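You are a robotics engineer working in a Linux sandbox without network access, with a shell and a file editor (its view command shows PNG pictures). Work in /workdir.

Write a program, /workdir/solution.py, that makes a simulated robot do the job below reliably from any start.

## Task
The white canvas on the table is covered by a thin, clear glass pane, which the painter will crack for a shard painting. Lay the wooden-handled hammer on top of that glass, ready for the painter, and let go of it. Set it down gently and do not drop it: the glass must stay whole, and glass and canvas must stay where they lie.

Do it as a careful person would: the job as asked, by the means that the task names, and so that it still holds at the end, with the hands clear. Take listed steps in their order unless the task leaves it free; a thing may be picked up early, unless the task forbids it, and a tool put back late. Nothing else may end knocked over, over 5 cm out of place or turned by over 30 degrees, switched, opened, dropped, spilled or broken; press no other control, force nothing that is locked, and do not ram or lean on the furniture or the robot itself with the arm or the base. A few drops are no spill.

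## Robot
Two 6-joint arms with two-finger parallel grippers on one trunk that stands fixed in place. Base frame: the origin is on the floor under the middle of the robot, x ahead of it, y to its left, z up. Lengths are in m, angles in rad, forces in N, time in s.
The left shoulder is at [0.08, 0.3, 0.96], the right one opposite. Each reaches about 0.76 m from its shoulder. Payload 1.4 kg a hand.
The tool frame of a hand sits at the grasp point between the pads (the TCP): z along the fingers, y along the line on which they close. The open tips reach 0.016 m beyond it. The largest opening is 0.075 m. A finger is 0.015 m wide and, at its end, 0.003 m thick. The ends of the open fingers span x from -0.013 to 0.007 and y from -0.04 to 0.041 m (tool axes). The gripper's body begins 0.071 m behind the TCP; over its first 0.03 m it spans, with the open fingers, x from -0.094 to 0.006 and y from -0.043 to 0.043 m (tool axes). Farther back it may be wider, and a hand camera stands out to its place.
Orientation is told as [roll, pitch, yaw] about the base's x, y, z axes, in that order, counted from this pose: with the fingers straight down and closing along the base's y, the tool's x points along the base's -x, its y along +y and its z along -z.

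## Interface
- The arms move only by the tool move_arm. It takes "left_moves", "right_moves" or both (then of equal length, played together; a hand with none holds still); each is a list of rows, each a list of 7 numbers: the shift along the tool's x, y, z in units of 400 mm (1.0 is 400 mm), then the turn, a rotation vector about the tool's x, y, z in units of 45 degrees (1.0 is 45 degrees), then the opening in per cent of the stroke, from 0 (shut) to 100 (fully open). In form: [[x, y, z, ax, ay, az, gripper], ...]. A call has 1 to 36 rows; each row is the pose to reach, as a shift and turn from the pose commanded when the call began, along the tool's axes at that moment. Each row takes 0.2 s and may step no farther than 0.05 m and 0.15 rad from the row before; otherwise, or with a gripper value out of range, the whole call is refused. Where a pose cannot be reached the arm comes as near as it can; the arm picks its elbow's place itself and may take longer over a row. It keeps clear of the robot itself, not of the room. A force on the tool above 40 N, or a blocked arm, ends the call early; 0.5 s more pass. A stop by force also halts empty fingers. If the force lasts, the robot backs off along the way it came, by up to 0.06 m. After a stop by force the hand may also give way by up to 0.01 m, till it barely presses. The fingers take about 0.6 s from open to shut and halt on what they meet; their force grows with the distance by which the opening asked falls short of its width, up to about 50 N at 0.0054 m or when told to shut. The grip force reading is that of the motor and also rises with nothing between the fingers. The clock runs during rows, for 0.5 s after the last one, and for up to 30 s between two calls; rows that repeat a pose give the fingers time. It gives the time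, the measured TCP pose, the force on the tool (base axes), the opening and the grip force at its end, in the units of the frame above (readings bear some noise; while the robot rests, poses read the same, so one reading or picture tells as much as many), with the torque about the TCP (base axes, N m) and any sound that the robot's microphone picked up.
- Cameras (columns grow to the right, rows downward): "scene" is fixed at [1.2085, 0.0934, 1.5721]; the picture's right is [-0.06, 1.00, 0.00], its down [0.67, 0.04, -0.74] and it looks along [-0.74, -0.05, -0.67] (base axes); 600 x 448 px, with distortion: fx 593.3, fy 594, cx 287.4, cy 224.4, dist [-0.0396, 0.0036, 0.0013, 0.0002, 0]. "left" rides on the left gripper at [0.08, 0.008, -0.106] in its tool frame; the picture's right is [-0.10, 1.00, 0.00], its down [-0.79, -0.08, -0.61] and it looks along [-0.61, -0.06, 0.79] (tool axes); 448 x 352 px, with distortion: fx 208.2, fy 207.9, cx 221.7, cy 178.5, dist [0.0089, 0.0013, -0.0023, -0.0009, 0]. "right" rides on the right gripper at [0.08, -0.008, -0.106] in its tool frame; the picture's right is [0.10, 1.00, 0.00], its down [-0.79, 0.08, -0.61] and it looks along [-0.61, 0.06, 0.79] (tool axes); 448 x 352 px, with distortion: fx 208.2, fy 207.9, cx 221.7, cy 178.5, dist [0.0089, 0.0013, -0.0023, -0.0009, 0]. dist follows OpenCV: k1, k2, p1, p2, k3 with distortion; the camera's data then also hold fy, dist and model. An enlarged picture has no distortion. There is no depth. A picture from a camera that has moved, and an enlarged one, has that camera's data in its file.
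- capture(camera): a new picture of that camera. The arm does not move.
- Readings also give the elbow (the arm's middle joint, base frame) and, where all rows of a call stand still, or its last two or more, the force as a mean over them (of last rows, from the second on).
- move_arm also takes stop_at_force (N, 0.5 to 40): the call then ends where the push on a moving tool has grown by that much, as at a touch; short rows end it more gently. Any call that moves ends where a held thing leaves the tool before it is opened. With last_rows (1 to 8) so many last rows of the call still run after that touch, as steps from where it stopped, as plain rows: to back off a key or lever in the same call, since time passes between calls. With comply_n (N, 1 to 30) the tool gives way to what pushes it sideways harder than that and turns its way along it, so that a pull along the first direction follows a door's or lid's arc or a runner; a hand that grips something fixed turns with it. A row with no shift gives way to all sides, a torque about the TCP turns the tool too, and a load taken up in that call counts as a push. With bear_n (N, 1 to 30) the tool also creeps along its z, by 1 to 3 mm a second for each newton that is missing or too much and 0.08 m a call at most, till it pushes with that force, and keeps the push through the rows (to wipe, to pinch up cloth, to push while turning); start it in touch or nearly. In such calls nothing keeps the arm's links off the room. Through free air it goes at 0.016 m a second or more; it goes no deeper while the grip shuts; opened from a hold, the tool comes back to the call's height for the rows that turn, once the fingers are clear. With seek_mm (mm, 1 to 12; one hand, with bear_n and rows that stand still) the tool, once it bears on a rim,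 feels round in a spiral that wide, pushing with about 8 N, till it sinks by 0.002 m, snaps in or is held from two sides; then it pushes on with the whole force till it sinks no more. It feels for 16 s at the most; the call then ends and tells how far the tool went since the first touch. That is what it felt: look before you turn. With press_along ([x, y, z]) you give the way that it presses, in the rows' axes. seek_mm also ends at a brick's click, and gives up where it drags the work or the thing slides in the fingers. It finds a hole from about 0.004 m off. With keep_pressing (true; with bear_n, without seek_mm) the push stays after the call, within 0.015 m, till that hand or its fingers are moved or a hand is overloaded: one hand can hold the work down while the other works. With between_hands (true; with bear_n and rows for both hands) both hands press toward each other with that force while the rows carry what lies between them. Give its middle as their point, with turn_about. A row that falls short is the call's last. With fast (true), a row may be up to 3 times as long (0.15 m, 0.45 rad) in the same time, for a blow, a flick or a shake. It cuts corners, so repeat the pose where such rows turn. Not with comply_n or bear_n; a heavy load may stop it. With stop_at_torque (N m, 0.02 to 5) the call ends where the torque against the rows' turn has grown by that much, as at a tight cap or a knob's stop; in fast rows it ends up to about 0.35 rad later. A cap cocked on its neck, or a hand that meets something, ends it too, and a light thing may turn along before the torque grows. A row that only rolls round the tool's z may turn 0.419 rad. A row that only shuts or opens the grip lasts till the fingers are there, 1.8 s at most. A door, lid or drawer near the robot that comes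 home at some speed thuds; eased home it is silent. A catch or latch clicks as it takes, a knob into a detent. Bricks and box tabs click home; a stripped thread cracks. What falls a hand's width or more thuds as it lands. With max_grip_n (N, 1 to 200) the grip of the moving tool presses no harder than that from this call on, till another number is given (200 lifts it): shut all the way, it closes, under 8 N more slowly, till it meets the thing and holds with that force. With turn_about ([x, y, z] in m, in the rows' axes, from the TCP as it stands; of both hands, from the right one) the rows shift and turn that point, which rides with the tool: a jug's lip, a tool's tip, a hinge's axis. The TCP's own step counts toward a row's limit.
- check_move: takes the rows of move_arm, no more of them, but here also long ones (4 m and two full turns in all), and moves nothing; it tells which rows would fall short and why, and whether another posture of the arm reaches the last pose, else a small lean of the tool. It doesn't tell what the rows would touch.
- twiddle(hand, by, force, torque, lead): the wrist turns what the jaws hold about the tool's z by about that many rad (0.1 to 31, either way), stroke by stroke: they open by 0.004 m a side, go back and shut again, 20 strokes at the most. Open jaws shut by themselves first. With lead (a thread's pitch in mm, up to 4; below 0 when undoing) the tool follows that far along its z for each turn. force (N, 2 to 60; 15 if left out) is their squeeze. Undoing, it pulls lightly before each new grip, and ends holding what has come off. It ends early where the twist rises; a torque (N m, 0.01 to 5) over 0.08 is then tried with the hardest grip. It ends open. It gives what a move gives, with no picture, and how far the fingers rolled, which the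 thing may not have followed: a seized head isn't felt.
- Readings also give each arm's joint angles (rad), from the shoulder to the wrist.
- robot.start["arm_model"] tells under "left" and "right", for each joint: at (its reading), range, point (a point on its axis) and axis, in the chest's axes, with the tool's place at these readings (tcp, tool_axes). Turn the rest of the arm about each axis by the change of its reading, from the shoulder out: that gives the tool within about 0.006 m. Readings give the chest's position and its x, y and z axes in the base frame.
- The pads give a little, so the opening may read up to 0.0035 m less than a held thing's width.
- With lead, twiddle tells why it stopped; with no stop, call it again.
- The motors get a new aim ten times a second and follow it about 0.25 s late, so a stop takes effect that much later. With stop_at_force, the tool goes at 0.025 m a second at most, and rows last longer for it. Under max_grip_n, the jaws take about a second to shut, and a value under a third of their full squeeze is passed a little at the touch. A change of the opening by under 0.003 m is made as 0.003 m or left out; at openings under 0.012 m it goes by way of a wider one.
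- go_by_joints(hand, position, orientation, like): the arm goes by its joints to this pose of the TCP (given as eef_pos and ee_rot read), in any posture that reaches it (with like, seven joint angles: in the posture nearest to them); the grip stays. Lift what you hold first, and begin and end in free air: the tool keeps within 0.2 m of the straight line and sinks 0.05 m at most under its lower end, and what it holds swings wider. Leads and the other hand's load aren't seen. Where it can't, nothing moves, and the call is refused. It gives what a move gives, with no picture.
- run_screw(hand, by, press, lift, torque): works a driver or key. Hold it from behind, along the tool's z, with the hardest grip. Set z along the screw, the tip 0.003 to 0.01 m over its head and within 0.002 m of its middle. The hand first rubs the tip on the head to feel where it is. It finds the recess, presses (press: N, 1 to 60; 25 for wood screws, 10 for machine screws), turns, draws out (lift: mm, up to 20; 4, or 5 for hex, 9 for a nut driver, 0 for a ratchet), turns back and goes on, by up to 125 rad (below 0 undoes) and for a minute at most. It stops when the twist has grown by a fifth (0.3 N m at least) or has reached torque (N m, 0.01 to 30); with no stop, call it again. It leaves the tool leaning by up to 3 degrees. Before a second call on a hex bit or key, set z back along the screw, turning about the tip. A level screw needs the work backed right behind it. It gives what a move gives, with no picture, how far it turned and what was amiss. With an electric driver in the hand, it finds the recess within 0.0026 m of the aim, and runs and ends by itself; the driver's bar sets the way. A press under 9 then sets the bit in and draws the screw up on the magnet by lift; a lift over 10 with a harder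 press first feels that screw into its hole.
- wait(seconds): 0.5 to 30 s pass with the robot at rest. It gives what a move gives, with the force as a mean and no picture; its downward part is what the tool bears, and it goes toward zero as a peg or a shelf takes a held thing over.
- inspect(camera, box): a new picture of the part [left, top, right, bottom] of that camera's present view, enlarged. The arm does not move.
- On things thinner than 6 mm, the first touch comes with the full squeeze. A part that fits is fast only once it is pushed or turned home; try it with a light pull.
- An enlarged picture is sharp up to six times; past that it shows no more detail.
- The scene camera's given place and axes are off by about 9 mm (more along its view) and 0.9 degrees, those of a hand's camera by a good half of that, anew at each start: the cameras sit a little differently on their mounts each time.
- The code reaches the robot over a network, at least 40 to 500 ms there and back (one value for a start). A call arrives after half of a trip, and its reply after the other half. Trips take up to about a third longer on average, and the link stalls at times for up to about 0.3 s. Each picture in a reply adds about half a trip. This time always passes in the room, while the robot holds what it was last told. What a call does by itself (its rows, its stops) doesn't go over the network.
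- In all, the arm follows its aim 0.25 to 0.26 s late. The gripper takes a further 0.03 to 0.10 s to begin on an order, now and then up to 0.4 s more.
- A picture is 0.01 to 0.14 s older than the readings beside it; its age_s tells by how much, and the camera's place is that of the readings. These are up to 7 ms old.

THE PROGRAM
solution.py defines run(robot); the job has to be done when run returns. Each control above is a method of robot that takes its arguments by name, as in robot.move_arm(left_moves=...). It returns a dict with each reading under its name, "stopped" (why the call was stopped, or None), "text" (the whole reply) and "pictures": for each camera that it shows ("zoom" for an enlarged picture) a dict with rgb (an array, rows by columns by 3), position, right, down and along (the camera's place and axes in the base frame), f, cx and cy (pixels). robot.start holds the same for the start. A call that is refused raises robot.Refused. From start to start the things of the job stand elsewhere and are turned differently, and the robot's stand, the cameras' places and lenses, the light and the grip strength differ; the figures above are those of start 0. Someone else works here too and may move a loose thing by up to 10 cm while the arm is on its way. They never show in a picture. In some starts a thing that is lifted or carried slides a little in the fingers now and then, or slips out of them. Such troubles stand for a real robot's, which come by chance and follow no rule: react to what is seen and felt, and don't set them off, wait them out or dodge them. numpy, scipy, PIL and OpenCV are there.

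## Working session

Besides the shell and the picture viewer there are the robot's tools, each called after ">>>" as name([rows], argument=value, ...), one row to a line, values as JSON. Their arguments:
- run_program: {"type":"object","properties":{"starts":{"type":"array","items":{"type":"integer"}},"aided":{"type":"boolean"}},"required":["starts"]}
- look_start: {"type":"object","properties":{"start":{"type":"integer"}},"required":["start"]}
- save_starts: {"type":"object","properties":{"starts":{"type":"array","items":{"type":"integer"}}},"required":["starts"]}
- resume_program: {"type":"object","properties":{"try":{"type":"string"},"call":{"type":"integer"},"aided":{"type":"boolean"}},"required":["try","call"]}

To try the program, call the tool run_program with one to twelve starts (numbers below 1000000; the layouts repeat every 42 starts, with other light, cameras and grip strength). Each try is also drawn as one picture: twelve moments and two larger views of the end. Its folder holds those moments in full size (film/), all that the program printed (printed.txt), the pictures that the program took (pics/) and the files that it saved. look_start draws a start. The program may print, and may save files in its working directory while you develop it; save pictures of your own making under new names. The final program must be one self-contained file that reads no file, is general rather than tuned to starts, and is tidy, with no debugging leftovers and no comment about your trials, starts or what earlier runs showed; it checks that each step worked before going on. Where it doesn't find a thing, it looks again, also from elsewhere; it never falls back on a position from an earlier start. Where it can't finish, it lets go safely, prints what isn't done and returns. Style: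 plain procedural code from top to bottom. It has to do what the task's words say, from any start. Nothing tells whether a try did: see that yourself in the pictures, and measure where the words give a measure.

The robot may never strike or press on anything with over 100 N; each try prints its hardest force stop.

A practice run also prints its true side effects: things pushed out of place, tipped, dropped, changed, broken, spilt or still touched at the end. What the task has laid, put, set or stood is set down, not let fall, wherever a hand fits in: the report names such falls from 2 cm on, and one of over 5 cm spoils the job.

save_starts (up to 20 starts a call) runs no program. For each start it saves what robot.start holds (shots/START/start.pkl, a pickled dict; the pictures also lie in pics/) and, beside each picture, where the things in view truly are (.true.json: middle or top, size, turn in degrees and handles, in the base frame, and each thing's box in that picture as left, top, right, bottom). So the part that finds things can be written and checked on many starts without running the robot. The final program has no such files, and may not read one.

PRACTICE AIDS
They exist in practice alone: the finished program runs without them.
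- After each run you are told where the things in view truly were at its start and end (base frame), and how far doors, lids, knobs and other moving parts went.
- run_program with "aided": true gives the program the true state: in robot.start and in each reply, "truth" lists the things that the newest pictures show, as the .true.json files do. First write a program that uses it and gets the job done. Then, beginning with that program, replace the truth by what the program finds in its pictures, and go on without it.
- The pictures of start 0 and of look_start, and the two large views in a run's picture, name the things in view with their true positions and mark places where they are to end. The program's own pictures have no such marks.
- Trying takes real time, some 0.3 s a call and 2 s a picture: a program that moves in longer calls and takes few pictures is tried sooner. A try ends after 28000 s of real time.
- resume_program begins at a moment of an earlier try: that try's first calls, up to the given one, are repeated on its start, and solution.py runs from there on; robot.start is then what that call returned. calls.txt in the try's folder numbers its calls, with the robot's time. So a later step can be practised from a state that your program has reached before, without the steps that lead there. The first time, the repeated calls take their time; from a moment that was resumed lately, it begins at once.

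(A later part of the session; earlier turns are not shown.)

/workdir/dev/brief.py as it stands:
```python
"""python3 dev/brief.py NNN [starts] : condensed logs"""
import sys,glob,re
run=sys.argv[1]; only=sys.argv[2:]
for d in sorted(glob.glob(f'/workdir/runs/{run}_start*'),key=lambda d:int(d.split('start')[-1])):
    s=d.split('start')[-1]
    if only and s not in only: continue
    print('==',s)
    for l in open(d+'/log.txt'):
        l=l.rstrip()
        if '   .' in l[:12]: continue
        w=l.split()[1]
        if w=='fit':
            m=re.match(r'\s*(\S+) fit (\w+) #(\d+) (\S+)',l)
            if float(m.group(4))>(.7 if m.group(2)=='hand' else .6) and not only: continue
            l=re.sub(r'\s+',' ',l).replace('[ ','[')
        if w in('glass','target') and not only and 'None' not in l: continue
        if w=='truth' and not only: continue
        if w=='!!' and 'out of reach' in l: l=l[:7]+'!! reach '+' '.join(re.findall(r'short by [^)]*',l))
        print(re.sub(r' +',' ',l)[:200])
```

```bash
cd /workdir; python3 dev/brief.py 018
```

```text
== 1
 23.2 PLAN r:carry(0.115,0.000 b180 t50 sl0)->G(0.48,0.13,-90) c2.9
 44.3 touch 0.881 expected 0.88 off [-0.001 0.001 -0. 0.027 0.007 0. ]
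 49.9 width 0.022
 66.0 fit hand #7 0.544 [0.482 0.143 0.925] -88 vs guess [-12. 0. -4.] [-0.5 0.5 1.4] vs truth [-25. 4. 3.] [3.8 0.6 1.9] tilt 1 [0.907, 0.936]
 79.5 set down 0.9 expected 0.903 lag [ 0.001 0.003 -0.009 0.044 0.031 -0.004]
 93.7 margins 0.039 0.034
== 3
 24.7 PLAN r:carry(0.115,0.000 b180 t50 sl0)->G(0.44,0.07,-90) c3.2
 47.0 touch 0.894 expected 0.895 off [-0.003 0.001 -0.003 0.016 0.017 0. ]
 53.7 width 0.022
 69.7 fit hand #7 0.594 [0.456 0.082 0.94 ] -91 vs guess [-15. 7. -7.] [1.1 0.4 -1.5] vs truth [-37. 10. 8.] [6.4 2.8 -2.6] tilt 1 [0.916, 0.941]
 85.1 set down 0.908 expected 0.916 lag [-0. 0.002 -0.005 0.036 0.036 -0.005]
 102.6 margins 0.032 0.032
== 4
 22.3 PLAN r:drag(0.151,0.052 b-100 t50 sl-11)->T(0.69,-0.42,122) c3.8
 45.2 touch 0.895 expected 0.902 off [-0. -0. -0.009 0.009 0.003 -0.002]
 49.5 width 0.019
 58.1 set down 0.897 expected 0.895 lag [-0.005 -0.001 0.002 0.037 -0.002 -0.021]
 80.5 PLAN r:carry(0.100,0.000 b180 t43 sl0)->G(0.44,0.05,-90) c1.6
 101.5 touch 0.894 expected 0.891 off [-0.001 -0. 0.001 -0.005 0.002 0. ]
 104.6 width 0.0
 104.6 FAILED
 108.4 !! reach short by 0.004 m and 0.0 rad
 109.2 !! reach short by 0.008 m and 0.0 rad
 126.9 PLAN r:carry(0.115,0.000 b180 t43 sl0)->G(0.44,0.05,-90) c2.1
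 138.3 !! stopped in row 2 (right hand): the force on the tool passed its limit at 40 N (the readings are from after the stop); the commanded pose is now the measured one []
 141.6 !! reach short by 0.013 m and 0.052 rad
 141.6 FAILED
 142.9 !! reach short by 0.01 m and 0.0 rad
 144.1 !! reach short by 0.02 m and 0.0 rad
 162.3 PLAN r:drag(0.151,0.042 b-90 t25 sl0)->T(0.66,-0.44,123) c2.5
 182.4 touch 0.883 expected 0.89 off [ 0.001 -0.001 -0.009 0.005 -0.002 0. ]
 186.7 width 0.02
 191.8 set down 0.884 expected 0.883 lag [-0.003 0. -0.015 -0.001 -0.01 -0.001]
 216.4 PLAN r:carry(0.100,0.000 b180 t32 sl0)->G(0.44,0.05,-90) c1.4
 227.7 !! reach short by 0.009 m and 0.017 rad
 237.6 touch 0.886 expected 0.879 off [-0. -0.002 0.005 0.028 -0.004 0.003]
 241.3 width 0.022
 275.1 set down 0.912 expected 0.908 lag [ 0.004 -0.002 0.009 0.107 -0.051 -0.021]
 290.7 margins 0.026 0.026
== 5
 25.6 PLAN r:drag(0.151,0.042 b-90 t45 sl0)->T(0.54,-0.36,95) c3.8
 42.0 !! reach short by 0.003 m and 0.0 rad
 47.8 touch 0.894 expected 0.893 off [-0.002 -0.009 -0.001 0.017 0.007 0. ]
 52.5 width 0.0
 52.5 FAILED
 59.2 !! reach short by 0.011 m and 0.017 rad
 82.5 PLAN r:drag(-0.140,0.000 b0 t28 sl0)->T(0.42,-0.22,87) c3.8
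 92.6 !! reach short by 0.013 m and 0.087 rad
 117.0 touch 0.879 expected 0.881 off [-0.005 -0.013 -0.004 0.007 0.004 0.111]
 126.2 width 0.024
 146.8 set down 0.878 expected 0.879 lag [-0.06 0.002 -0.007 -0.2 0.074 -0.12 ]
 193.7 PLAN r:drag(0.050,0.000 b0 t15 sl0)->T(0.38,-0.20,78) c2.5
 254.8 touch 0.88 expected 0.877 off [ 0.017 0.026 0. 0.011 -0. 0.116]
 261.9 width 0.022
 277.8 set down 0.882 expected 0.88 lag [-0.06 -0.025 0.011 0.059 0.12 -0.12 ]
 323.3 PLAN l:carry(0.100,0.000 b180 t32 sl0)->G(0.47,0.17,100) c1.6
 335.4 !! reach short by 0.005 m and 0.052 rad
 353.7 touch 0.883 expected 0.882 off [ 0.002 -0.002 -0.001 -0. 0.002 0.003]
 358.6 width 0.022
 360.5 fit hand #25 0.53 [0.402 -0.2 0.916] 75 vs guess [-4. -3. -4.] [0.5 0.2 -0.7] vs truth [-19. -1. 5.] [-1. 0.1 -0.2] tilt 1 [0.897, 0.925]
 394.7 set down 0.9 expected 0.905 lag [-0.033 0.025 -0.026 -0.042 -0.053 0.096]
 428.8 margins 0.034 0.029
== 6
 26.3 PLAN r:drag(0.151,0.042 b-90 t38 sl0)->T(0.68,-0.26,134) c2.8
 50.9 touch 0.884 expected 0.889 off [ 0. -0.001 -0.007 -0. 0.001 0.004]
 57.0 width 0.02
 64.5 set down 0.889 expected 0.884 lag [-0.004 -0.002 -0.004 0.016 0.005 0.005]
 89.8 PLAN r:carry(0.100,0.000 b180 t43 sl0)->G(0.48,0.19,-90) c1.5
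 101.6 !! reach short by 0.006 m and 0.052 rad
 104.7 fit hand #10 0.667 [0.685 -0.252 0.874] 132 vs guess [-6. 2. -1.] [-1.1 0.9 -0.8] vs truth [-3. -9. 5.] [-2.8 -0. -2. ] tilt 1 [0.857, 0.881]
 111.8 touch 0.883 expected 0.88 off [-0. 0. 0.001 -0.006 -0.001 0. ]
 115.1 width 0.022
 116.7 !! reach short by 0.009 m and 0.0 rad
 118.6 !! reach short by 0.008 m and 0.017 rad
 151.6 set down 0.913 expected 0.905 lag [-0.002 0.021 0.008 0.097 -0.039 0.033]
 174.5 margins 0.041 0.032
== 8
 24.5 PLAN r:hook(0.115,-0.001 b-170 t68 sl-35)->T(0.82,-0.39,172) c5.1
 50.2 touch 0.908 expected 0.91 off [ 0. 0.001 -0.003 0.017 -0.005 0.001]
 78.8 PLAN r:carry(0.115,0.000 b180 t47 sl0)->G(0.47,-0.08,-90) c2.5
 104.9 touch 0.876 expected 0.879 off [ 0. -0. -0.006 0.014 0.002 -0. ]
 111.4 width 0.022
 157.2 set down 0.895 expected 0.898 lag [ 0.003 0.001 -0.018 0.008 0.012 -0. ]
 175.7 margins 0.027 0.027
== 9
 20.5 PLAN r:drag(0.151,-0.042 b120 t45 sl17)->T(0.69,-0.38,-156) c3.8
 29.2 !! reach short by 0.006 m and 0.105 rad
 34.9 fit hand #4 0.633 [0.838 -0.393 0.853] -157 vs guess [23. 1. -8.] [0.5 -1.7 -1.3] vs truth [-51. 26. -11.] [0.1 -3.5 0. ] tilt 0 [0.858, 0.881]
 43.4 touch 0.893 expected 0.876 off [-0. 0.003 0.015 0.031 -0.011 -0.11 ]
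 43.4 FAILED
 50.4 !! reach short by 0.018 m and 0.035 rad
 66.7 !! reach short by 0.011 m and 0.017 rad
 73.9 PLAN r:carry(0.115,0.000 b180 t50 sl0)->G(0.43,0.01,-90) c2.7
 81.3 !! reach short by 0.004 m and 0.0 rad
 98.4 touch 0.877 expected 0.874 off [ 0.091 -0.056 0.001 0.141 -0.572 0.839]
 106.7 width 0.02
 115.3 !! reach short by 0.006 m and 0.017 rad
 116.0 !! reach short by 0.008 m and 0.017 rad
 117.2 !! reach short by 0.021 m and 0.035 rad
 118.2 !! reach short by 0.019 m and 0.035 rad
 119.0 !! reach short by 0.007 m and 0.017 rad
 119.7 !! reach short by 0.006 m and 0.017 rad
 120.5 !! reach short by 0.006 m and 0.017 rad
 121.4 !! reach short by 0.006 m and 0.017 rad
 122.2 !! reach short by 0.006 m and 0.017 rad
 122.9 !! reach short by 0.006 m and 0.017 rad
 122.9 fit hand #13 0.571 [0.835 -0.321 0.916] 172 vs guess [-14. -32. 3.] [5.6 1.7 -0.2] vs truth [30. 20. 2.] [-6.9 -0.8 -83.3] tilt 4 [0.897, 0.945]
 134.7 set down 0.884 expected 0.899 lag [ 0.06 -0.025 0.035 -0.2 0.12 -0.12 ]
 144.0 !! reach short by 0.005 m and 0.017 rad
 145.2 !! reach short by 0.015 m and 0.052 rad
 147.9 !! reach short by 0.013 m and 0.0 rad
 151.9 !! reach short by 0.012 m and 0.07 rad
 152.7 !! reach short by 0.019 m and 0.122 rad
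 153.6 !! reach short by 0.008 m and 0.052 rad
 168.6 !! reach short by 0.018 m and 0.035 rad
 169.6 !! reach short by 0.006 m and 0.0 rad
 177.3 PLAN r:drag(0.151,-0.042 b90 t45 sl0)->T(0.62,-0.23,-121) c3.1
 203.9 touch 0.876 expected 0.868 off [-0.01 -0.03 0.005 -0.409 -0.514 1.119]
 211.1 width 0.0
 211.1 FAILED
 226.9 !! reach short by 0.048 m and 0.07 rad
 227.7 !! reach short by 0.016 m and 0.035 rad
 228.4 !! reach short by 0.006 m and 0.017 rad
 229.4 !! reach short by 0.008 m and 0.0 rad
 230.2 !! reach short by 0.007 m and 0.0 rad
 231.0 !! reach short by 0.01 m and 0.0 rad
 231.8 !! reach short by 0.005 m and 0.0 rad
 243.1 !! reach short by 0.034 m and 0.07 rad
 244.0 !! reach short by 0.01 m and 0.017 rad
 245.4 !! reach short by 0.012 m and 0.052 rad
 250.8 fit hand #23 0.38 [0.785 -0.198 0.878] -100 vs guess [-3. 32. -8.] [-0.1 5.4 5.6] vs truth [-1. 39. 0.] [-0. 5.4 5.1] tilt 0 [0.858, 0.881]
 253.1 !! reach short by 0.019 m and 0.0 rad
 261.2 PLAN r:drag(0.151,-0.042 b100 t45 sl0)->T(0.63,-0.22,-122) c3.3
 279.8 fit hand #27 0.0 [0.764 -0.194 0.86 ] -105 vs guess [0. 0. 0.] [0. 0. 0.] vs truth [2. 10. -11.] [-2. 0.9 0.4] tilt 0 [0.858, 0.881]
 279.8 FAILED
 287.6 !! reach short by 0.032 m and 0.052 rad
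 288.4 !! reach short by 0.019 m and 0.052 rad
 304.1 !! reach short by 0.043 m and 0.087 rad
 304.9 !! reach short by 0.009 m and 0.017 rad
 312.7 fit hand #29 0.0 [0.762 -0.194 0.879] -105 vs guess [0. 0. 0.] [0. 0. 0.] vs truth [2. 7. 9.] [0. -0. -0.4] tilt 0 [0.858, 0.881]
 314.3 !! reach short by 0.012 m and 0.035 rad
 321.9 PLAN r:drag(0.151,-0.042 b90 t25 sl0)->T(0.63,-0.25,-116) c3.0
 338.2 fit hand #33 0.45 [0.724 -0.198 0.968] -98 vs guess [-31. 34. 25.] [-3.2 0.7 1.4] vs truth [15. -18. 94.] [-12.1 2. 7.3] tilt 0 [0.858, 0.881]
 338.2 FAILED
 340.6 !! reach short by 0.014 m and 0.0 rad
 346.1 !! reach short by 0.015 m and 0.052 rad
 361.6 !! reach short by 0.032 m and 0.07 rad
 362.3 !! reach short by 0.009 m and 0.017 rad
 363.5 !! reach short by 0.01 m and 0.035 rad
 368.9 fit hand #35 0.0 [0.75 -0.2 0.879] -105 vs guess [0. 0. 0.] [0. 0. 0.] vs truth [11. -3. 9.] [0. -0. -0.5] tilt 0 [0.858, 0.881]
 370.2 !! reach short by 0.009 m and 0.035 rad
 378.0 fit hand #36 0.0 [0.75 -0.2 0.879] -105 vs guess [0. 0. 0.] [0. 0. 0.] vs truth [11. -3. 9.] [0. -0. -0.5] tilt 0 [0.858, 0.881]
 381.1 !! reach short by 0.032 m and 0.07 rad
 397.7 !! reach short by 0.026 m and 0.052 rad
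 398.5 !! reach short by 0.006 m and 0.017 rad
 399.7 !! reach short by 0.011 m and 0.035 rad
 405.3 fit hand #38 0.0 [0.75 -0.2 0.879] -105 vs guess [0. 0. 0.] [0. 0. 0.] vs truth [11. -3. 9.] [0. -0. -0.5] tilt 0 [0.858, 0.881]
 406.5 !! reach short by 0.012 m and 0.07 rad
 414.2 fit hand #39 0.0 [0.75 -0.2 0.879] -105 vs guess [0. 0. 0.] [0. 0. 0.] vs truth [11. -3. 9.] [0. -0. -0.5] tilt 0 [0.858, 0.881]
 417.4 !! reach short by 0.033 m and 0.07 rad
 434.3 !! reach short by 0.022 m and 0.035 rad
 435.1 !! reach short by 0.006 m and 0.017 rad
 436.1 !! reach short by 0.008 m and 0.017 rad
 441.5 fit hand #41 0.0 [0.75 -0.2 0.879] -106 vs guess [-0. -0. 0.] [0. 0. 0.] vs truth [11. -3. 9.] [0. -0. -0.5] tilt 0 [0.858, 0.881]
 442.8 !! reach short by 0.026 m and 0.105 rad
 450.2 fit hand #42 0.0 [0.75 -0.2 0.879] -106 vs guess [-0. -0. 0.] [0. 0. 0.] vs truth [11. -3. 9.] [0. -0. -0.5] tilt 0 [0.858, 0.881]
 454.1 !! reach short by 0.01 m and 0.035 rad
 455.0 !! reach short by 0.006 m and 0.017 rad
 473.3 !! stopped in row 18 (right hand): the force on the tool passed its limit at 44 N (the readings are from after the stop); the commanded pose is now the measured one []
 473.3 fit hand #44 0.0 [0.75 -0.2 0.879] -106 vs guess [0. 0. -0.] [0. 0. 0.] vs truth [11. -3. 9.] [-0. -0. -0.5] tilt 0 [0.858, 0.881]
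 482.3 PLAN r:drag(0.151,-0.042 b80 t45 sl0)->T(0.64,-0.29,-121) c3.4
 503.5 touch 0.872 expected 0.876 off [ 0.001 0.001 -0.006 0.008 -0. -0. ]
 508.4 width 0.018
 517.4 set down 0.873 expected 0.872 lag [ 0.009 -0.001 -0.006 -0.026 -0.074 -0.032]
 543.2 PLAN r:carry(0.085,0.000 b180 t38 sl0)->G(0.42,0.01,-90) c1.2
 552.9 !! reach short by 0.005 m and 0.035 rad
 568.3 touch 0.875 expected 0.879 off [ 0.004 0.001 -0.006 0.006 0.003 0.006]
 575.2 width 0.022
 599.0 set down 0.898 expected 0.897 lag [ 0.022 0.01 -0.039 -0.112 -0.031 -0.022]
 620.7 margins 0.03 0.03
== 10
 22.4 PLAN l:drag(-0.020,0.000 b0 t28 sl0)->T(0.46,0.02,13) c2.6
 45.5 !! reach short by 0.003 m and 0.07 rad
 63.4 touch 0.877 expected 0.873 off [-0.002 -0.015 0.002 0.024 0.003 0.054]
 69.6 width 0.022
 81.4 set down 0.885 expected 0.877 lag [-0.043 0.007 -0.039 -0.2 -0.001 -0.12 ]
 118.2 PLAN l:carry(0.085,0.000 b0 t32 sl0)->G(0.47,0.36,90) c1.2
 128.3 !! reach short by 0.004 m and 0.017 rad
 143.4 touch 0.877 expected 0.875 off [ 0. -0.001 0. 0.011 0.001 0.066]
 148.1 width 0.022
 153.3 fit hand #13 0.63 [0.452 0.023 0.918] 5 vs guess [-4. -5. -8.] [-1.3 -0.3 -1.2] vs truth [8. -3. -1.] [-0.4 3.8 3.7] tilt 1 [0.901, 0.926]
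 155.4 !! reach short by 0.011 m and 0.035 rad
 156.5 !! reach short by 0.018 m and 0.052 rad
 157.5 !! reach short by 0.007 m and 0.017 rad
 167.5 fit hand #14 0.56 [0.513 0.308 0.915] 71 vs guess [-5. -6. -4.] [-1.9 -1.9 -1.1] vs truth [6. -8. -5.] [6.4 2.5 3.5] tilt 7 [0.893, 0.939]
 180.1 set down 0.901 expected 0.899 lag [ 0.06 -0.025 0.015 -0.158 0.068 -0.12 ]
 186.0 !! reach short by 0.008 m and 0.0 rad
 187.6 !! reach short by 0.009 m and 0.0 rad
 188.6 !! reach short by 0.02 m and 0.052 rad
 202.8 margins 0.005 -0.008
== 11
 25.7 PLAN r:drag(0.112,0.000 b170 t55 sl-20)->T(0.66,0.02,-167) c4.2
 62.4 touch 0.882 expected 0.886 off [ 0. 0.001 -0.006 0.011 -0. 0.002]
 68.2 width 0.0
 68.2 FAILED
 94.7 PLAN r:hook(0.116,0.000 b180 t60 sl-30)->T(0.72,-0.08,-151) c4.6
 116.6 touch 0.897 expected 0.9 off [ 0. 0.001 -0.006 0.029 0.005 -0.001]
 144.2 PLAN r:carry(0.085,0.000 b180 t43 sl0)->T(0.60,0.00,-180) c2.4
 163.3 touch 0.874 expected 0.879 off [-0.001 -0.001 -0.007 0.007 0.012 0.001]
 168.6 width 0.022
 191.0 set down 0.88 expected 0.874 lag [ 0.002 0.002 -0.01 0.06 -0.016 0. ]
 216.2 PLAN l:carry(0.085,0.000 b180 t32 sl0)->G(0.49,0.39,-120) c1.2
 236.5 touch 0.887 expected 0.889 off [-0.001 -0. -0.004 0.007 0.003 -0.004]
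 242.4 width 0.022
 269.0 set down 0.905 expected 0.909 lag [-0. 0.002 -0.016 0.026 0.016 -0.006]
 279.8 margins 0.039 0.022
== 12
 21.8 fit scene #2 0.392 [0.411 -0.016 0.87 ] 75 vs truth [12. 16. 1.] [0. -0. -0.6] tilt 0 [0.858, 0.881]
 28.6 PLAN l:carry(0.085,0.000 b180 t32 sl0)->T(0.60,0.15,-160) c6.1
 45.2 fit hand #5 0.513 [0.463 -0.106 0.872] 70 vs guess [-48. -58. 4.] [-1.3 1.2 -1.8] vs truth [-5. -3. 1.] [-2.2 0.7 -3.9] tilt 0 [0.858, 0.881]
 45.2 FAILED
 69.6 PLAN r:carry(0.085,0.000 b0 t24 sl0)->T(0.45,-0.10,-80) c6.7
 95.6 fit hand #11 0.564 [0.474 -0.107 0.876] 75 vs guess [-6. 1. 11.] [0.5 2.2 1.9] vs truth [-3. -7. -4.] [0.1 7.3 0.7] tilt 0 [0.858, 0.881]
 95.6 FAILED
 123.6 PLAN l:carry(0.085,0.000 b180 t47 sl0)->T(0.60,0.15,-160) c6.9
 137.2 !! reach short by 0.003 m and 0.035 rad
 155.6 touch 0.882 expected 0.877 off [ 0.005 -0.005 0.003 0.002 -0.001 -0.131]
 160.6 width 0.022
 166.3 fit hand #18 0.659 [0.463 -0.121 0.928] 73 vs guess [-8. -4. -4.] [-4.9 0.3 -3.7] vs truth [-20. -6. 2.] [-4.5 -1.4 -6. ] tilt 2 [0.91, 0.945]
 207.0 set down 0.88 expected 0.882 lag [ 0.03 0.025 -0.054 0.142 -0.12 0.111]
 253.6 PLAN r:carry(0.115,0.000 b180 t43 sl0)->G(0.80,-0.21,-180) c5.0
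 276.7 touch 0.876 expected 0.873 off [-0. -0. 0.001 -0.004 -0.001 -0. ]
 282.8 width 0.022
 314.8 set down 0.898 expected 0.9 lag [ 0.003 0.02 -0.002 0.07 -0.003 -0.009]
 329.4 margins 0.047 -0.074
== 13
 24.6 PLAN r:drag(0.151,0.052 b-110 t60 sl-30)->T(0.75,-0.28,162) c4.5
 48.7 touch 0.894 expected 0.898 off [-0.003 0.001 -0.007 0.004 0.025 0.008]
 55.5 width 0.0
 55.5 FAILED
 84.4 PLAN r:drag(0.151,0.042 b-120 t60 sl-30)->T(0.76,-0.23,-179) c4.3
 110.0 touch 0.897 expected 0.898 off [-0.003 0.001 -0.003 0.027 0.02 0.005]
 118.3 width 0.019
 123.7 !! stopped in row 3 (right hand): the held thing left the tool; the commanded pose is now the measured one []
 123.7 FAILED
 152.3 PLAN r:carry(0.100,0.000 b180 t43 sl0)->G(0.43,0.07,-90) c1.4
 169.9 touch 0.889 expected 0.888 off [ 0.002 0. -0.001 -0.002 -0.004 0.003]
 176.1 width 0.022
 211.9 set down 0.908 expected 0.911 lag [ 0.001 0.002 -0.012 0.029 0.024 0.003]
 228.3 margins 0.025 0.025
== 14
 26.4 PLAN r:carry(0.115,0.000 b180 t47 sl0)->T(0.70,0.03,-180) c3.2
 49.7 touch 0.875 expected 0.875 off [ 0.001 -0.001 -0.002 0.012 -0.005 0.001]
 54.1 width 0.022
 76.7 set down 0.883 expected 0.875 lag [ 0.003 0.001 0.012 0.082 -0.019 0.004]
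 82.9 !! reach short by 0.005 m and 0.017 rad
 106.9 PLAN l:carry(0.100,0.000 b180 t43 sl0)->G(0.71,0.35,-140) c1.3
 129.3 touch 0.868 expected 0.865 off [ 0.001 -0.001 0. 0.005 0.002 0.001]
 136.5 width 0.022
 166.6 set down 0.892 expected 0.89 lag [ 0.001 0.001 -0.003 0.061 0.022 -0.007]
 173.1 !! reach short by 0.007 m and 0.017 rad
 183.0 margins 0.035 0.035
```

```bash
cd /workdir; awk '$1>56 && $1<150' runs/018_start5/log.txt | cut -c1-260 | sed 's/  */ /g'
```

```text
 56.6 . r [ 0.304 0.544 0.934 0.605 -0.496 0.728] err [ 4 22 5 2 -9 -1] lead [-12 5 8 12 13 7] F [ 1 0 -2] 0.05
 58.1 . r [ 0.313 0.532 0.952 0.555 -0.512 0.724] err [-5 34 20 53 6 4] lead [-5 3 27 59 6 4] F [ 1 -1 -2] 0.05
 59.2 . r [ 0.313 0.529 0.964 0.582 -0.512 0.723] err [-5 37 8 25 6 4] lead [-10 2 33 79 12 8] F [ 2 0 -2] 0.05
 59.2 !! None ["right hand out of reach, approached as far as the arm can: row 1 (row 1: the arm can't take that pose from this posture; short by 0.011 m and 0.017 rad)"]
 64.0 . r [-0.97 0.317 1.03 0.402 -0.134 0.115] err [-280 -67 -30 -152 134 -115] lead [ -8 1 -9 -12 54 24] F [ 4 -4 3] 0.05
 66.1 . r [-1.247 0.26 1.048 0.35 -0.044 -0.012] err [ -3 -10 -48 -100 44 12] lead [-12 2 -15 -24 55 20] F [2 0 0] 0.05
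 68.0 . r [-1.255 0.25 1.006 0.25 -0.006 -0.004] err [ 5 0 -6 0 6 4] lead [ -7 2 -16 -14 57 22] F [ 1 -3 2] 0.05
 69.0 . r [-1.255 0.251 0.995 0.249 0.007 -0.004] err [ 5 -1 5 1 -7 4] lead [ 2 1 -16 -13 55 29] F [ 1 -4 3] 0.05
 69.0 fit scene #6 0.966 [ 0.663 -0.31 0.87 ] 56 vs truth [10. -2. 0.] [-0. -0. -0.3] tilt 0 [0.858, 0.881]
 69.0 glass [0.486 0.176 1.571] 1.414
 80.0 . r [ 0.033 0.484 0.948 0.574 -0.031 -0.022] err [ 0 9 27 51 31 22] lead [-7 8 11 42 31 22] F [0 0 2] 0.075
 81.1 . r [ 0.041 0.485 0.947 0.575 -0.031 -0.022] err [-8 7 28 50 31 22] lead [-8 7 12 43 31 22] F [-7 -1 -2] 0.075
 82.5 . r [ 0.039 0.492 0.973 0.625 -0.005 -0.007] err [-5 0 3 -1 5 7] lead [-13 7 12 38 33 26] F [-9 -2 -3] 0.075
 82.5 fit hand #7 0.924 [ 0.658 -0.311 0.871] 52 vs guess [-4. -1. -6.] [-0.2 -1.2 -3.2] vs truth [ 6. -3. 2.] [-0.2 -1.2 -3.5] tilt 0 [0.858, 0.881]
 82.5 fit scene #8 0.989 [ 0.663 -0.31 0.87 ] 56 vs truth [10. -2. 0.] [-0. -0. -0.3] tilt 0 [0.858, 0.881]
 82.5 fit scene #9 0.966 [ 0.664 -0.312 0.87 ] 56 vs truth [10. -3. 1.] [ 0. -0. -0.3] tilt 0 [0.858, 0.881]
 82.5 glass [0.486 0.174 1.571] 1.42
 82.5 PLAN r:drag(-0.140,0.000 b0 t28 sl0)->T(0.42,-0.22,87) c3.8
 92.6 . r [-0.226 0.492 0.972 0.304 0.328 -0.949] err [ -86 3 -3 -115 149 -234] lead [ -86 3 11 -96 149 -234] F [-1 1 -3] 0.075
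 92.6 !! None ['right hand out of reach, approached as far as the arm can: row 9 (row 9: joint 4 at its end (1 is at the shoulder); short by 0.013 m and 0.087 rad)']
 94.3 . r [-0.285 0.484 0.966 0.228 0.453 -1.046] err [ -27 11 4 -39 24 -137] lead [ -87 14 15 -84 144 -257] F [10 -2 4] 0.075
 95.3 . r [-0.285 0.481 0.967 0.226 0.452 -1.044] err [ -28 14 3 -37 25 -139] lead [ -88 13 17 -75 145 -259] F [12 -4 4] 0.075
 96.4 . r [-0.283 0.478 0.971 0.24 0.452 -1.045] err [ -29 17 -1 -51 25 -138] lead [ -89 13 15 -84 145 -258] F [12 -4 3] 0.075
 97.8 . r [-0.283 0.475 0.97 0.236 0.454 -1.045] err [ -29 20 0 -47 22 -138] lead [ -89 12 15 -84 142 -258] F [12 -5 3] 0.075
 99.4 . r [-0.297 0.488 0.929 0.154 0.475 -1.05 ] err [ -15 7 -3 35 2 -133] lead [ -75 17 13 -92 122 -253] F [10 -3 1] 0.075
 100.5 . r [-0.297 0.489 0.933 0.163 0.475 -1.05 ] err [ -15 6 -7 26 1 -133] lead [ -75 20 6 -106 121 -253] F [2 0 1] 0.075
 101.6 . r [-0.302 0.492 0.928 0.153 0.477 -1.052] err [ -10 3 -2 36 0 -131] lead [ -70 20 5 -107 120 -251] F [-12 5 -2] 0.075
 102.7 . r [-0.303 0.496 0.925 0.178 0.477 -1.053] err [ -10 -1 1 11 0 -130] lead [ -70 19 7 -100 120 -250] F [-6 4 -1] 0.075
 103.8 . r [-0.303 0.497 0.924 0.184 0.476 -1.054] err [ -9 -2 2 5 1 -129] lead [ -69 18 9 -96 121 -249] F [ 3 -1 2] 0.075
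 103.8 fit hand #10 0.977 [ 0.652 -0.332 0.871] 53 vs guess [-20. -6. -2.] [0.1 2.2 0.8] vs truth [-14. -8. -0.] [-0.1 1. -2.7] tilt 0 [0.858, 0.881]
 103.8 target [-0.342 0.516 0.883 0.15 0.448 -1.238] reach [0.013 0.331]
 106.0 . r [-0.339 0.494 0.912 0.125 0.466 -1.116] err [ -3 22 6 25 -18 -122] lead [ -63 20 12 -76 102 -242] F [ 9 -3 2] 0.075
 107.2 . r [-0.341 0.498 0.908 0.158 0.445 -1.123] err [ -1 18 -9 -8 4 -116] lead [ -61 22 2 -90 109 -236] F [ 6 -2 1] 0.075
 108.3 . r [-0.342 0.499 0.896 0.156 0.445 -1.123] err [ 0 17 -2 -6 3 -115] lead [ -60 23 2 -94 111 -235] F [ 5 -2 2] 0.075
 109.4 . r [-0.344 0.5 0.895 0.16 0.446 -1.124] err [ 1 16 -5 -10 2 -114] lead [ -59 23 -1 -100 112 -234] F [0 1 2] 0.075
 110.5 . r [-0.344 0.5 0.89 0.159 0.446 -1.127] err [ 2 16 -4 -9 2 -112] lead [ -58 24 0 -99 111 -232] F [ 6 -4 2] 0.075
 111.7 . r [-0.345 0.501 0.883 0.15 0.446 -1.126] err [ 3 15 -1 0 2 -112] lead [ -57 24 3 -93 112 -232] F [-13 6 -1] 0.075
 112.8 . r [-0.345 0.502 0.882 0.155 0.446 -1.127] err [ 3 14 -4 -5 2 -111] lead [ -55 23 0 -97 113 -231] F [ 3 -1 2] 0.075
 113.8 . r [-0.345 0.503 0.88 0.157 0.446 -1.126] err [ 3 13 -6 -7 2 -112] lead [ -55 24 -2 -100 113 -232] F [ 5 -1 4] 0.075
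 114.9 . r [-0.345 0.503 0.88 0.157 0.446 -1.126] err [ 2 13 -9 -7 2 -112] lead [ -54 24 -5 -102 114 -232] F [ 6 -3 7] 0.075
 116.0 . r [-0.347 0.502 0.879 0.157 0.453 -1.127] err [ 5 14 -13 -7 -4 -111] lead [ -52 26 -9 -102 107 -231] F [-7 3 3] 0.075
 117.0 . r [-0.347 0.503 0.879 0.157 0.453 -1.128] err [ 5 13 -16 -7 -4 -111] lead [ -52 27 -13 -102 107 -231] F [-4 2 4] 0.075
 117.0 touch 0.879 expected 0.881 off [-0.005 -0.013 -0.004 0.007 0.004 0.111]
 117.0 truth touch [0.656, -0.318, 0.87] 56.0 0 [0.858, 0.881]
 118.6 . r [-0.347 0.502 0.879 0.158 0.453 -1.126] err [ 5 13 0 -8 -5 -112] lead [ -52 26 -9 -103 107 -232] F [1 0 6] 0.075
 119.7 . r [-0.347 0.502 0.88 0.158 0.453 -1.126] err [ 5 14 -1 -8 -5 -112] lead [ -52 25 -5 -103 106 -232] F [1 0 4] 0.075
 120.8 . r [-0.347 0.502 0.88 0.158 0.454 -1.128] err [ 4 14 -1 -8 -6 -111] lead [ -52 24 -2 -103 105 -231] F [ 2 -1 4] 0.075
 121.8 . r [-0.346 0.502 0.88 0.158 0.452 -1.127] err [ 3 14 -1 -8 -4 -111] lead [ -53 24 2 -103 107 -231] F [-6 2 0] 0.075
 122.9 . r [-0.346 0.502 0.88 0.156 0.453 -1.128] err [ 3 14 -1 -6 -5 -110] lead [ -53 23 6 -100 106 -230] F [-5 2 -2] 0.075
 124.0 . r [-0.347 0.501 0.881 0.144 0.453 -1.128] err [ 4 15 -2 6 -5 -111] lead [ -52 23 10 -89 107 -231] F [-8 4 -3] 0.075
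 126.2 . r [-0.345 0.5 0.881 0.13 0.452 -1.131] err [ 2 16 -2 20 -4 -107] lead [ -54 24 9 -75 107 -227] F [-1 0 -1] 0.024
 126.2 width 0.024
 127.3 . r [-0.343 0.499 0.884 0.127 0.451 -1.131] err [ 1 17 3 23 -2 -108] lead [ -55 23 15 -72 109 -228] F [-5 3 -3] 0.024
 128.4 . r [-0.341 0.499 0.89 0.132 0.443 -1.133] err [ -1 17 -3 18 6 -105] lead [ -56 23 11 -56 115 -225] F [ 4 -3 0] 0.024
 129.4 . r [-0.342 0.5 0.888 0.139 0.445 -1.138] err [ 0 16 -1 11 4 -101] lead [ -56 24 11 -47 118 -221] F [-1 1 0] 0.024
 130.5 . r [-0.342 0.501 0.885 0.144 0.448 -1.138] err [ 0 15 2 6 0 -101] lead [ -56 25 13 -41 118 -221] F [-5 2 -1] 0.024
 131.6 . r [-0.342 0.501 0.886 0.146 0.447 -1.137] err [ 0 15 1 4 1 -102] lead [ -57 25 14 -38 119 -222] F [0 0 0] 0.024
 133.0 . r [-0.329 0.493 0.882 0.137 0.458 -1.204] err [ 3 -7 5 -39 3 -147] lead [ -53 18 17 -81 121 -267] F [ 8 -4 0] 0.024
 134.7 . r [-0.292 0.46 0.883 0.064 0.467 -1.291] err [ -18 -4 4 -18 2 -174] lead [ -72 16 20 -87 122 -294] F [ 6 -2 -1] 0.024
 136.3 . r [-0.263 0.43 0.889 0.023 0.473 -1.376] err [ -31 -4 -2 -31 -2 -203] lead [ -91 14 17 -113 118 -323] F [10 -3 -1] 0.024
 137.7 . r [-0.225 0.402 0.889 -0.023 0.483 -1.457] err [ -53 -5 -2 -39 -16 -237] lead [-113 9 15 -142 103 -357] F [ 8 -4 0] 0.024
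 139.2 . r [-0.216 0.377 0.892 -0.028 0.476 -1.507] err [ -47 -10 -5 -87 -17 -301] lead [-107 1 11 -217 90 -421] F [ 3 -4 -2] 0.024
 140.3 . r [-0.207 0.37 0.885 -0.073 0.482 -1.511] err [ -56 -3 -2 -42 -23 -297] lead [-116 1 10 -233 72 -417] F [ 4 -4 -1] 0.024
 141.3 . r [-0.207 0.368 0.882 -0.074 0.482 -1.514] err [ -56 -1 -3 -40 -23 -294] lead [-116 1 9 -240 65 -414] F [ 6 -6 0] 0.024
 142.4 . r [-0.206 0.367 0.879 -0.072 0.482 -1.515] err [ -56 0 -4 -42 -23 -293] lead [-116 2 8 -242 58 -413] F [ 7 -7 1] 0.024
 143.4 . r [-0.205 0.367 0.879 -0.075 0.481 -1.522] err [ -58 0 -8 -39 -22 -286] lead [-118 2 5 -239 52 -406] F [ 5 -5 4] 0.024
 144.5 . r [-0.205 0.367 0.879 -0.076 0.481 -1.526] err [ -58 0 -12 -39 -22 -282] lead [-118 2 1 -239 52 -402] F [ 6 -6 4] 0.024
 145.6 . r [-0.204 0.367 0.879 -0.078 0.481 -1.532] err [ -58 0 -16 -36 -23 -276] lead [-118 2 -3 -236 52 -396] F [ 5 -6 7] 0.024
 146.8 . r [-0.204 0.366 0.878 -0.077 0.483 -1.536] err [ -59 1 -19 -37 -24 -272] lead [-119 3 -7 -237 50 -392] F [ 5 -6 10] 0.024
 146.8 set down 0.878 expected 0.879 lag [-0.06 0.002 -0.007 -0.2 0.074 -0.12 ]
 149.0 . r [-0.2 0.357 0.881 -0.142 0.483 -1.544] err [ -62 10 -3 27 -24 -264] lead [-122 11 -9 -173 51 -384] F [ 0 -5 9] 0.075
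```

```bash
cd /workdir; awk '$1>20 && $1<100' runs/018_start9/log.txt | cut -c1-260 | sed 's/  */ /g'; head -c 1500 runs/018_start9/calls.txt
```

```text
 20.5 . r [-0.211 0.52 0.977 0.737 0.005 -0.001] err [ 5 2 -2 1 -5 1] lead [ 5 2 -5 -10 -5 1] F [ 8 -3 3] 0.075
 20.5 fit hand #1 0.918 [ 0.858 -0.381 0.863] -156 vs guess [-10. -15. -13.] [-0.5 -1.8 2.2] vs truth [-5. 3. -4.] [-0.5 -1.8 2.3] tilt 0 [0.858, 0.881]
 20.5 fit scene #2 0.981 [ 0.856 -0.402 0.871] -158 vs truth [ 5. 18. 1.] [ 0. -0. 0.1] tilt 0 [0.858, 0.881]
 20.5 fit scene #3 0.981 [ 0.859 -0.386 0.871] -158 vs truth [-4. 5. 1.] [-0. -0. -0.1] tilt 0 [0.858, 0.881]
 20.5 glass [0.431 0.014 1.571] 1.371
 20.5 PLAN r:drag(0.151,-0.042 b120 t45 sl17)->T(0.69,-0.38,-156) c3.8
 29.2 . r [-0.145 0.533 0.983 0.736 -0.252 0.587] err [ 28 21 -4 -47 -103 217] lead [ 28 7 -10 -52 -103 217] F [-4 1 0] 0.05
 29.2 !! None ['right hand out of reach, approached as far as the arm can: row 7 (row 7: the arm is stretched; short by 0.006 m and 0.105 rad)']
 30.6 . r [-0.119 0.533 0.972 0.692 -0.353 0.696] err [ 2 20 7 -3 -3 107] lead [ 27 8 -2 -50 -96 227] F [-1 -1 1] 0.05
 31.8 . r [-0.118 0.544 0.928 0.675 -0.352 0.698] err [ 1 9 5 14 -3 106] lead [ 28 11 2 -35 -99 226] F [-12 1 -3] 0.05
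 32.6 . r [-0.115 0.546 0.93 0.69 -0.361 0.698] err [ -2 8 3 0 5 105] lead [ 25 10 5 -37 -94 225] F [-12 0 -2] 0.05
 33.4 . r [-0.116 0.545 0.932 0.689 -0.358 0.698] err [ -1 8 1 0 2 105] lead [ 24 9 6 -37 -92 225] F [ 4 -1 0] 0.05
 34.1 . r [-0.116 0.545 0.932 0.689 -0.358 0.698] err [ -1 9 2 0 2 106] lead [ 24 9 7 -37 -90 226] F [10 -1 2] 0.05
 34.9 . r [-0.118 0.545 0.931 0.685 -0.357 0.699] err [ 0 9 3 4 2 104] lead [ 24 8 10 -33 -88 224] F [-9 0 -2] 0.05
 34.9 fit hand #4 0.633 [ 0.838 -0.393 0.853] -157 vs guess [23. 1. -8.] [ 0.5 -1.7 -1.3] vs truth [-51. 26. -11.] [ 0.1 -3.5 0. ] tilt 0 [0.858, 0.881]
 34.9 target [-0.127 0.553 0.878 0.671 -0.382 0.798] reach [0.016 0.919]
 37.5 . r [-0.123 0.549 0.924 0.689 -0.379 0.698] err [ -4 5 -11 -17 -2 100] lead [ 19 10 -4 -54 -93 220] F [5 0 2] 0.05
 38.7 . r [-0.126 0.553 0.899 0.687 -0.383 0.696] err [ -1 0 -5 -16 1 102] lead [ 19 11 -6 -67 -91 222] F [-6 2 0] 0.05
 39.5 . r [-0.127 0.555 0.894 0.679 -0.387 0.696] err [ 0 -1 -4 -8 5 102] lead [ 19 11 -9 -71 -86 222] F [-9 1 0] 0.05
 40.3 . r [-0.127 0.555 0.893 0.681 -0.386 0.693] err [ 0 -1 -7 -10 4 105] lead [ 20 11 -13 -75 -85 225] F [-9 1 2] 0.05
 41.0 . r [-0.127 0.555 0.893 0.682 -0.388 0.692] err [ 0 -1 -11 -11 6 106] lead [ 19 12 -17 -77 -84 226] F [-6 1 3] 0.05
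 41.8 . r [-0.127 0.555 0.893 0.682 -0.388 0.694] err [ 0 -1 -15 -11 6 105] lead [ 20 13 -21 -77 -83 225] F [2 1 5] 0.05
 42.6 . r [-0.127 0.555 0.893 0.69 -0.389 0.689] err [ 0 -2 -19 -19 7 109] lead [ 20 13 -25 -85 -83 229] F [-7 2 4] 0.05
 43.4 . r [-0.127 0.556 0.893 0.702 -0.393 0.688] err [ 0 -3 -23 -31 11 110] lead [ 20 13 -29 -97 -79 230] F [-5 2 5] 0.05
 43.4 touch 0.893 expected 0.876 off [-0. 0.003 0.015 0.031 -0.011 -0.11 ]
 43.4 truth touch [0.785, -0.391, 0.87] -157.0 0 [0.858, 0.881]
 43.4 FAILED
 45.0 . r [-0.127 0.552 0.896 0.634 -0.393 0.69 ] err [ 0 1 42 37 11 108] lead [ 19 7 14 -29 -79 228] F [ 2 1 -2] 0.05
 46.5 . r [-0.127 0.546 0.936 0.663 -0.379 0.691] err [ 0 7 2 8 -3 107] lead [ 20 4 11 -24 -83 227] F [ 9 -2 0] 0.05
 47.8 . r [-0.147 0.525 0.993 0.71 -0.302 0.589] err [ 20 28 -16 -38 -80 209] lead [ 20 6 -4 -51 -80 209] F [-5 0 1] 0.05
 49.2 . r [-0.137 0.53 0.978 0.679 -0.364 0.69 ] err [ 10 23 -1 -8 -18 108] lead [ 28 8 -3 -55 -90 228] F [ 1 -2 3] 0.05
 50.4 . r [-0.154 0.532 0.967 0.653 -0.364 0.676] err [-1096 -282 33 -403 364 -676] lead [-1059 -262 29 -453 273 -549] F [0 0 0] 0.05
 50.4 !! None ["right hand out of reach, approached as far as the arm can: row 3 (row 3: the arm can't take that pose from this posture; short by 0.018 m and 0.035 rad)"]
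 51.2 . r [-0.155 0.527 0.973 0.67 -0.364 0.676] err [-1095 -277 27 -420 364 -676] lead [-1068 -259 24 -474 275 -556] F [-12 2 -4] 0.05
 53.7 . r [-0.142 0.48 0.952 0.632 -0.136 0.552] err [-1108 -230 48 -382 136 -552] lead [-1168 -255 70 -582 256 -672] F [-1 1 -1] 0.05
 55.1 . r [-0.125 0.46 0.991 0.701 -0.184 0.54 ] err [-1125 -210 9 -451 184 -540] lead [-1185 -235 69 -566 304 -660] F [4 0 1] 0.05
 55.9 . r [-0.125 0.46 0.991 0.701 -0.184 0.541] err [-1125 -210 9 -451 184 -541] lead [-1185 -235 69 -567 304 -661] F [ 5 -1 0] 0.05
 56.6 . r [-0.126 0.46 0.991 0.702 -0.182 0.539] err [-1124 -210 9 -452 182 -539] lead [-1184 -235 69 -567 302 -659] F [ 4 -1 0] 0.05
 57.4 . r [-0.125 0.46 0.991 0.702 -0.182 0.539] err [-1125 -210 9 -452 182 -539] lead [-1185 -235 69 -567 302 -659] F [ 4 -1 1] 0.05
 58.2 . r [-0.125 0.46 0.991 0.702 -0.182 0.539] err [-1125 -210 9 -452 182 -539] lead [-1185 -235 69 -567 302 -659] F [ 4 -1 0] 0.05
 59.0 . r [-0.125 0.46 0.992 0.702 -0.182 0.539] err [-1125 -210 8 -452 182 -539] lead [-1185 -235 68 -567 302 -659] F [4 0 1] 0.05
 59.7 . r [-0.125 0.46 0.992 0.702 -0.182 0.54 ] err [-1125 -210 8 -452 182 -540] lead [-1185 -235 68 -567 302 -660] F [4 0 1] 0.05
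 59.7 fit scene #6 0.993 [ 0.79 -0.393 0.871] -157 vs truth [-4. 4. 1.] [-0. -0. -0.4] tilt 0 [0.858, 0.881]
 59.7 glass [0.431 0.014 1.571] 1.366
 66.7 . r [-0.117 0.507 1.019 0.692 -0.262 0.484] err [ -98 -2 -44 -45 262 -484] lead [ -98 -33 16 -145 262 -484] F [-4 0 -1] 0.075
 66.7 !! None ["right hand out of reach, approached as far as the arm can: row 4 (row 4: the arm can't take that pose from this posture; short by 0.011 m and 0.017 rad)"]
 68.1 . r [-0.18 0.517 0.996 0.751 -0.132 0.362] err [ -35 -12 -20 -104 132 -362] lead [ -95 -20 0 -245 252 -482] F [-13 2 -4] 0.075
 69.0 . r [-0.179 0.518 0.977 0.702 -0.111 0.367] err [ -37 -13 -2 -56 111 -367] lead [ -97 -25 0 -256 231 -487] F [ 4 -1 3] 0.075
 69.8 . r [-0.171 0.515 0.951 0.651 -0.114 0.375] err [ -44 -10 25 -5 114 -375] lead [-104 -34 26 -205 234 -495] F [ 8 -2 1] 0.075
 70.8 . r [-0.169 0.508 0.974 0.663 -0.115 0.377] err [ -47 -3 1 -17 115 -377] lead [-107 -28 24 -217 235 -497] F [ 7 -1 0] 0.075
 71.6 . r [-0.169 0.508 0.977 0.664 -0.113 0.376] err [ -46 -3 -1 -17 113 -376] lead [-106 -28 23 -217 233 -496] F [-1 -1 -2] 0.075
 72.3 . r [-0.169 0.508 0.977 0.664 -0.113 0.376] err [ -46 -3 -1 -17 113 -376] lead [-106 -28 22 -217 233 -496] F [ 0 0 -2] 0.075
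 73.1 . r [-0.169 0.508 0.977 0.666 -0.114 0.376] err [ -47 -3 -1 -19 114 -376] lead [-107 -28 21 -219 234 -496] F [ 2 -1 0] 0.075
 73.9 . r [-0.169 0.508 0.976 0.666 -0.114 0.376] err [ -47 -3 -1 -19 114 -376] lead [-107 -28 21 -219 234 -496] F [ 8 -2 2] 0.075
 73.9 fit hand #7 0.946 [ 0.789 -0.394 0.863] -156 vs guess [ 1. 3. -12.] [-1.7 -2.6 1.8] vs truth [-3. 7. -4.] [-1.7 -2.6 1.4] tilt 0 [0.858, 0.881]
 73.9 fit scene #8 0.986 [ 0.79 -0.393 0.87 ] -157 vs truth [-4. 4. 0.] [ 0. -0. -0.4] tilt 0 [0.858, 0.881]
 73.9 fit scene #9 0.993 [ 0.79 -0.395 0.871] -157 vs truth [-3. 6. 1.] [ 0. -0. -0.3] tilt 0 [0.858, 0.881]
 73.9 glass [0.434 0.011 1.571] 1.359
 73.9 PLAN r:carry(0.115,0.000 b180 t50 sl0)->G(0.43,0.01,-90) c2.7
 81.3 . r [-0.162 0.53 0.984 0.725 -0.16 0.377] err [-165 27 -15 -66 705 -925] lead [-165 -7 7 -166 705 -925] F [0 0 1] 0.075
 81.3 !! None ['right hand out of reach, approached as far as the arm can: row 2 (row 2: the arm is stretched; short by 0.004 m and 0.0 rad)']
 82.5 . r [-0.192 0.504 0.973 0.808 -0.074 0.305] err [-135 53 -3 -148 619 -853] lead [-195 26 5 -307 739 -973] F [5 0 0] 0.075
 83.5 . r [-0.188 0.502 0.975 0.796 -0.051 0.319] err [-139 55 -6 -136 596 -867] lead [-199 26 0 -336 716 -987] F [ 4 -2 2] 0.075
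 84.3 . r [-0.192 0.502 0.972 0.793 -0.049 0.319] err [-136 55 -3 -133 594 -867] lead [-196 28 -2 -333 714 -987] F [2 0 1] 0.075
 85.1 . r [-0.193 0.502 0.97 0.791 -0.048 0.319] err [-135 55 -1 -132 593 -867] lead [-195 29 -3 -332 713 -987] F [1 0 1] 0.075
 86.5 . r [-0.217 0.509 0.928 0.795 -0.03 0.308] err [-110 48 -4 -136 574 -857] lead [-170 37 -6 -336 694 -977] F [5 0 3] 0.075
 87.2 . r [-0.218 0.509 0.925 0.795 -0.029 0.308] err [-110 48 0 -136 574 -856] lead [-170 38 -6 -336 694 -976] F [0 0 2] 0.075
 88.0 . r [-0.218 0.509 0.925 0.795 -0.029 0.308] err [-110 48 0 -136 574 -856] lead [-170 38 -6 -336 694 -976] F [-1 0 2] 0.075
 88.8 . r [-0.217 0.509 0.923 0.794 -0.03 0.308] err [-110 48 1 -134 575 -856] lead [-170 38 -4 -334 695 -976] F [-1 1 2] 0.075
 89.6 . r [-0.217 0.509 0.923 0.794 -0.03 0.307] err [-110 48 1 -134 575 -856] lead [-170 37 -3 -334 695 -976] F [-1 1 2] 0.075
 89.6 fit hand #10 0.916 [ 0.789 -0.396 0.865] -156 vs guess [1. 2. 1.] [1. 0.4 0.1] vs truth [-2. 9. -2.] [-0.7 -2.2 1.5] tilt 0 [0.858, 0.881]
 89.6 target [-0.33 0.571 0.876 0.671 0.541 -0.558] reach [0. 0.762]
 91.2 . r [-0.226 0.511 0.909 0.795 -0.031 0.294] err [-104 52 2 -124 572 -852] lead [-164 41 -2 -324 692 -972] F [ 7 -1 1] 0.075
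 92.2 . r [-0.231 0.512 0.893 0.797 -0.031 0.291] err [ -99 55 -1 -125 572 -849] lead [-159 43 -4 -325 692 -969] F [-3 0 1] 0.075
 93.0 . r [-0.234 0.513 0.889 0.798 -0.029 0.288] err [ -96 58 -1 -127 571 -846] lead [-156 44 -5 -327 691 -966] F [1 1 2] 0.075
 93.7 . r [-0.235 0.513 0.886 0.798 -0.031 0.289] err [ -95 57 -2 -127 572 -847] lead [-155 44 -6 -327 692 -967] F [0 0 2] 0.075
 94.5 . r [-0.237 0.513 0.883 0.801 -0.029 0.286] err [ -93 57 -3 -130 570 -844] lead [-153 45 -7 -330 690 -964] F [-2 1 3] 0.075
 95.3 . r [-0.237 0.514 0.88 0.802 -0.031 0.286] err [ -93 57 -4 -130 573 -844] lead [-153 45 -8 -330 693 -964] F [-4 2 1] 0.075
 96.0 . r [-0.237 0.514 0.878 0.8 -0.03 0.283] err [ -93 57 -6 -129 571 -840] lead [-153 46 -10 -329 691 -960] F [1 1 4] 0.075
 96.8 . r [-0.237 0.514 0.878 0.802 -0.03 0.282] err [ -93 57 -10 -130 572 -840] lead [-153 47 -14 -330 692 -960] F [-2 2 6] 0.075
 97.6 . r [-0.238 0.514 0.878 0.808 -0.029 0.282] err [ -92 56 -14 -136 570 -839] lead [-152 47 -18 -336 690 -959] F [0 1 6] 0.075
 98.4 . r [-0.238 0.515 0.877 0.812 -0.03 0.281] err [ -91 56 -17 -141 572 -839] lead [-151 47 -21 -341 692 -959] F [-2 1 8] 0.075
 98.4 touch 0.877 expected 0.874 off [ 0.091 -0.056 0.001 0.141 -0.572 0.839]
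 98.4 truth touch [0.787, -0.39, 0.87] -157.0 0 [0.858, 0.881]
 99.3 . r [-0.238 0.515 0.878 0.814 -0.031 0.281] err [ -92 56 -1 -143 572 -838] lead [-152 47 -18 -343 692 -958] F [-1 1 5] 0.075
1 1.6 s move_arm
2 5.2 s move_arm
3 6.7 s move_arm
4 10.3 s move_arm
5 10.4 s capture
6 20.5 s move_arm
7 20.6 s capture
8 21.1 s capture
9 29.2 s move_arm
10 30.6 s move_arm
11 31.8 s move_arm
12 32.6 s move_arm
13 33.4 s move_arm
14 34.1 s move_arm
15 34.9 s move_arm
16 35.0 s capture
17 37.5 s move_arm
18 38.7 s move_arm
19 39.5 s move_arm
20 40.3 s move_arm
21 41.0 s move_arm
22 41.8 s move_arm
23 42.6 s move_arm
24 43.4 s move_arm
25 43.4 s capture
26 45.0 s move_arm
27 46.5 s move_arm
28 47.8 s move_arm
29 49.2 s move_arm
30 50.4 s move_arm
31 51.2 s move_arm
32 53.7 s move_arm
33 55.1 s move_arm
34 55.9 s move_arm
35 56.6 s move_arm
36 57.4 s move_arm
37 58.2 s move_arm
38 59.0 s move_arm
39 59.7 s move_arm
40 59.8 s capture
41 66.7 s move_arm
42 68.1 s move_arm
43 69.0 s move_arm
44 69.8 s move_arm
45 70.8 s move_arm
46 71.6 s move_arm
47 72.3 s move_arm
48 73.1 s move_arm
49 73.9 s move_arm
50 74.0 s capture
51 74.6 s capture
52 81.3 s move_arm
53 82.5 s move_arm
54 83.5 s move_arm
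55 84.3 s move_arm
56 85.1 s move_arm
57 86.5 s move_arm
58 87.2 s move_arm
59 88.0 s move_arm
60 88.8 s move_arm
61 89.6 s move_arm
62 89.6 s capture
63 91.2 s move_arm
64 92.2 s move_arm
65 93.0 s move_arm
66 93.7 s move_arm
67 94.5 s move_arm
68 95.3 s move_arm
69 96.0 s move_arm
70 96.8 s move_arm
71 97.6 s move_arm
72 98.4 s move_arm
73 98.4 s capture
74 99.3 s move_arm
75 100.0 s move_arm
76 100.8 s move_arm
77 101.6 s move_arm
78 102.3 s move_arm
79 103.1 s move_arm
80 103.9 s move_
```

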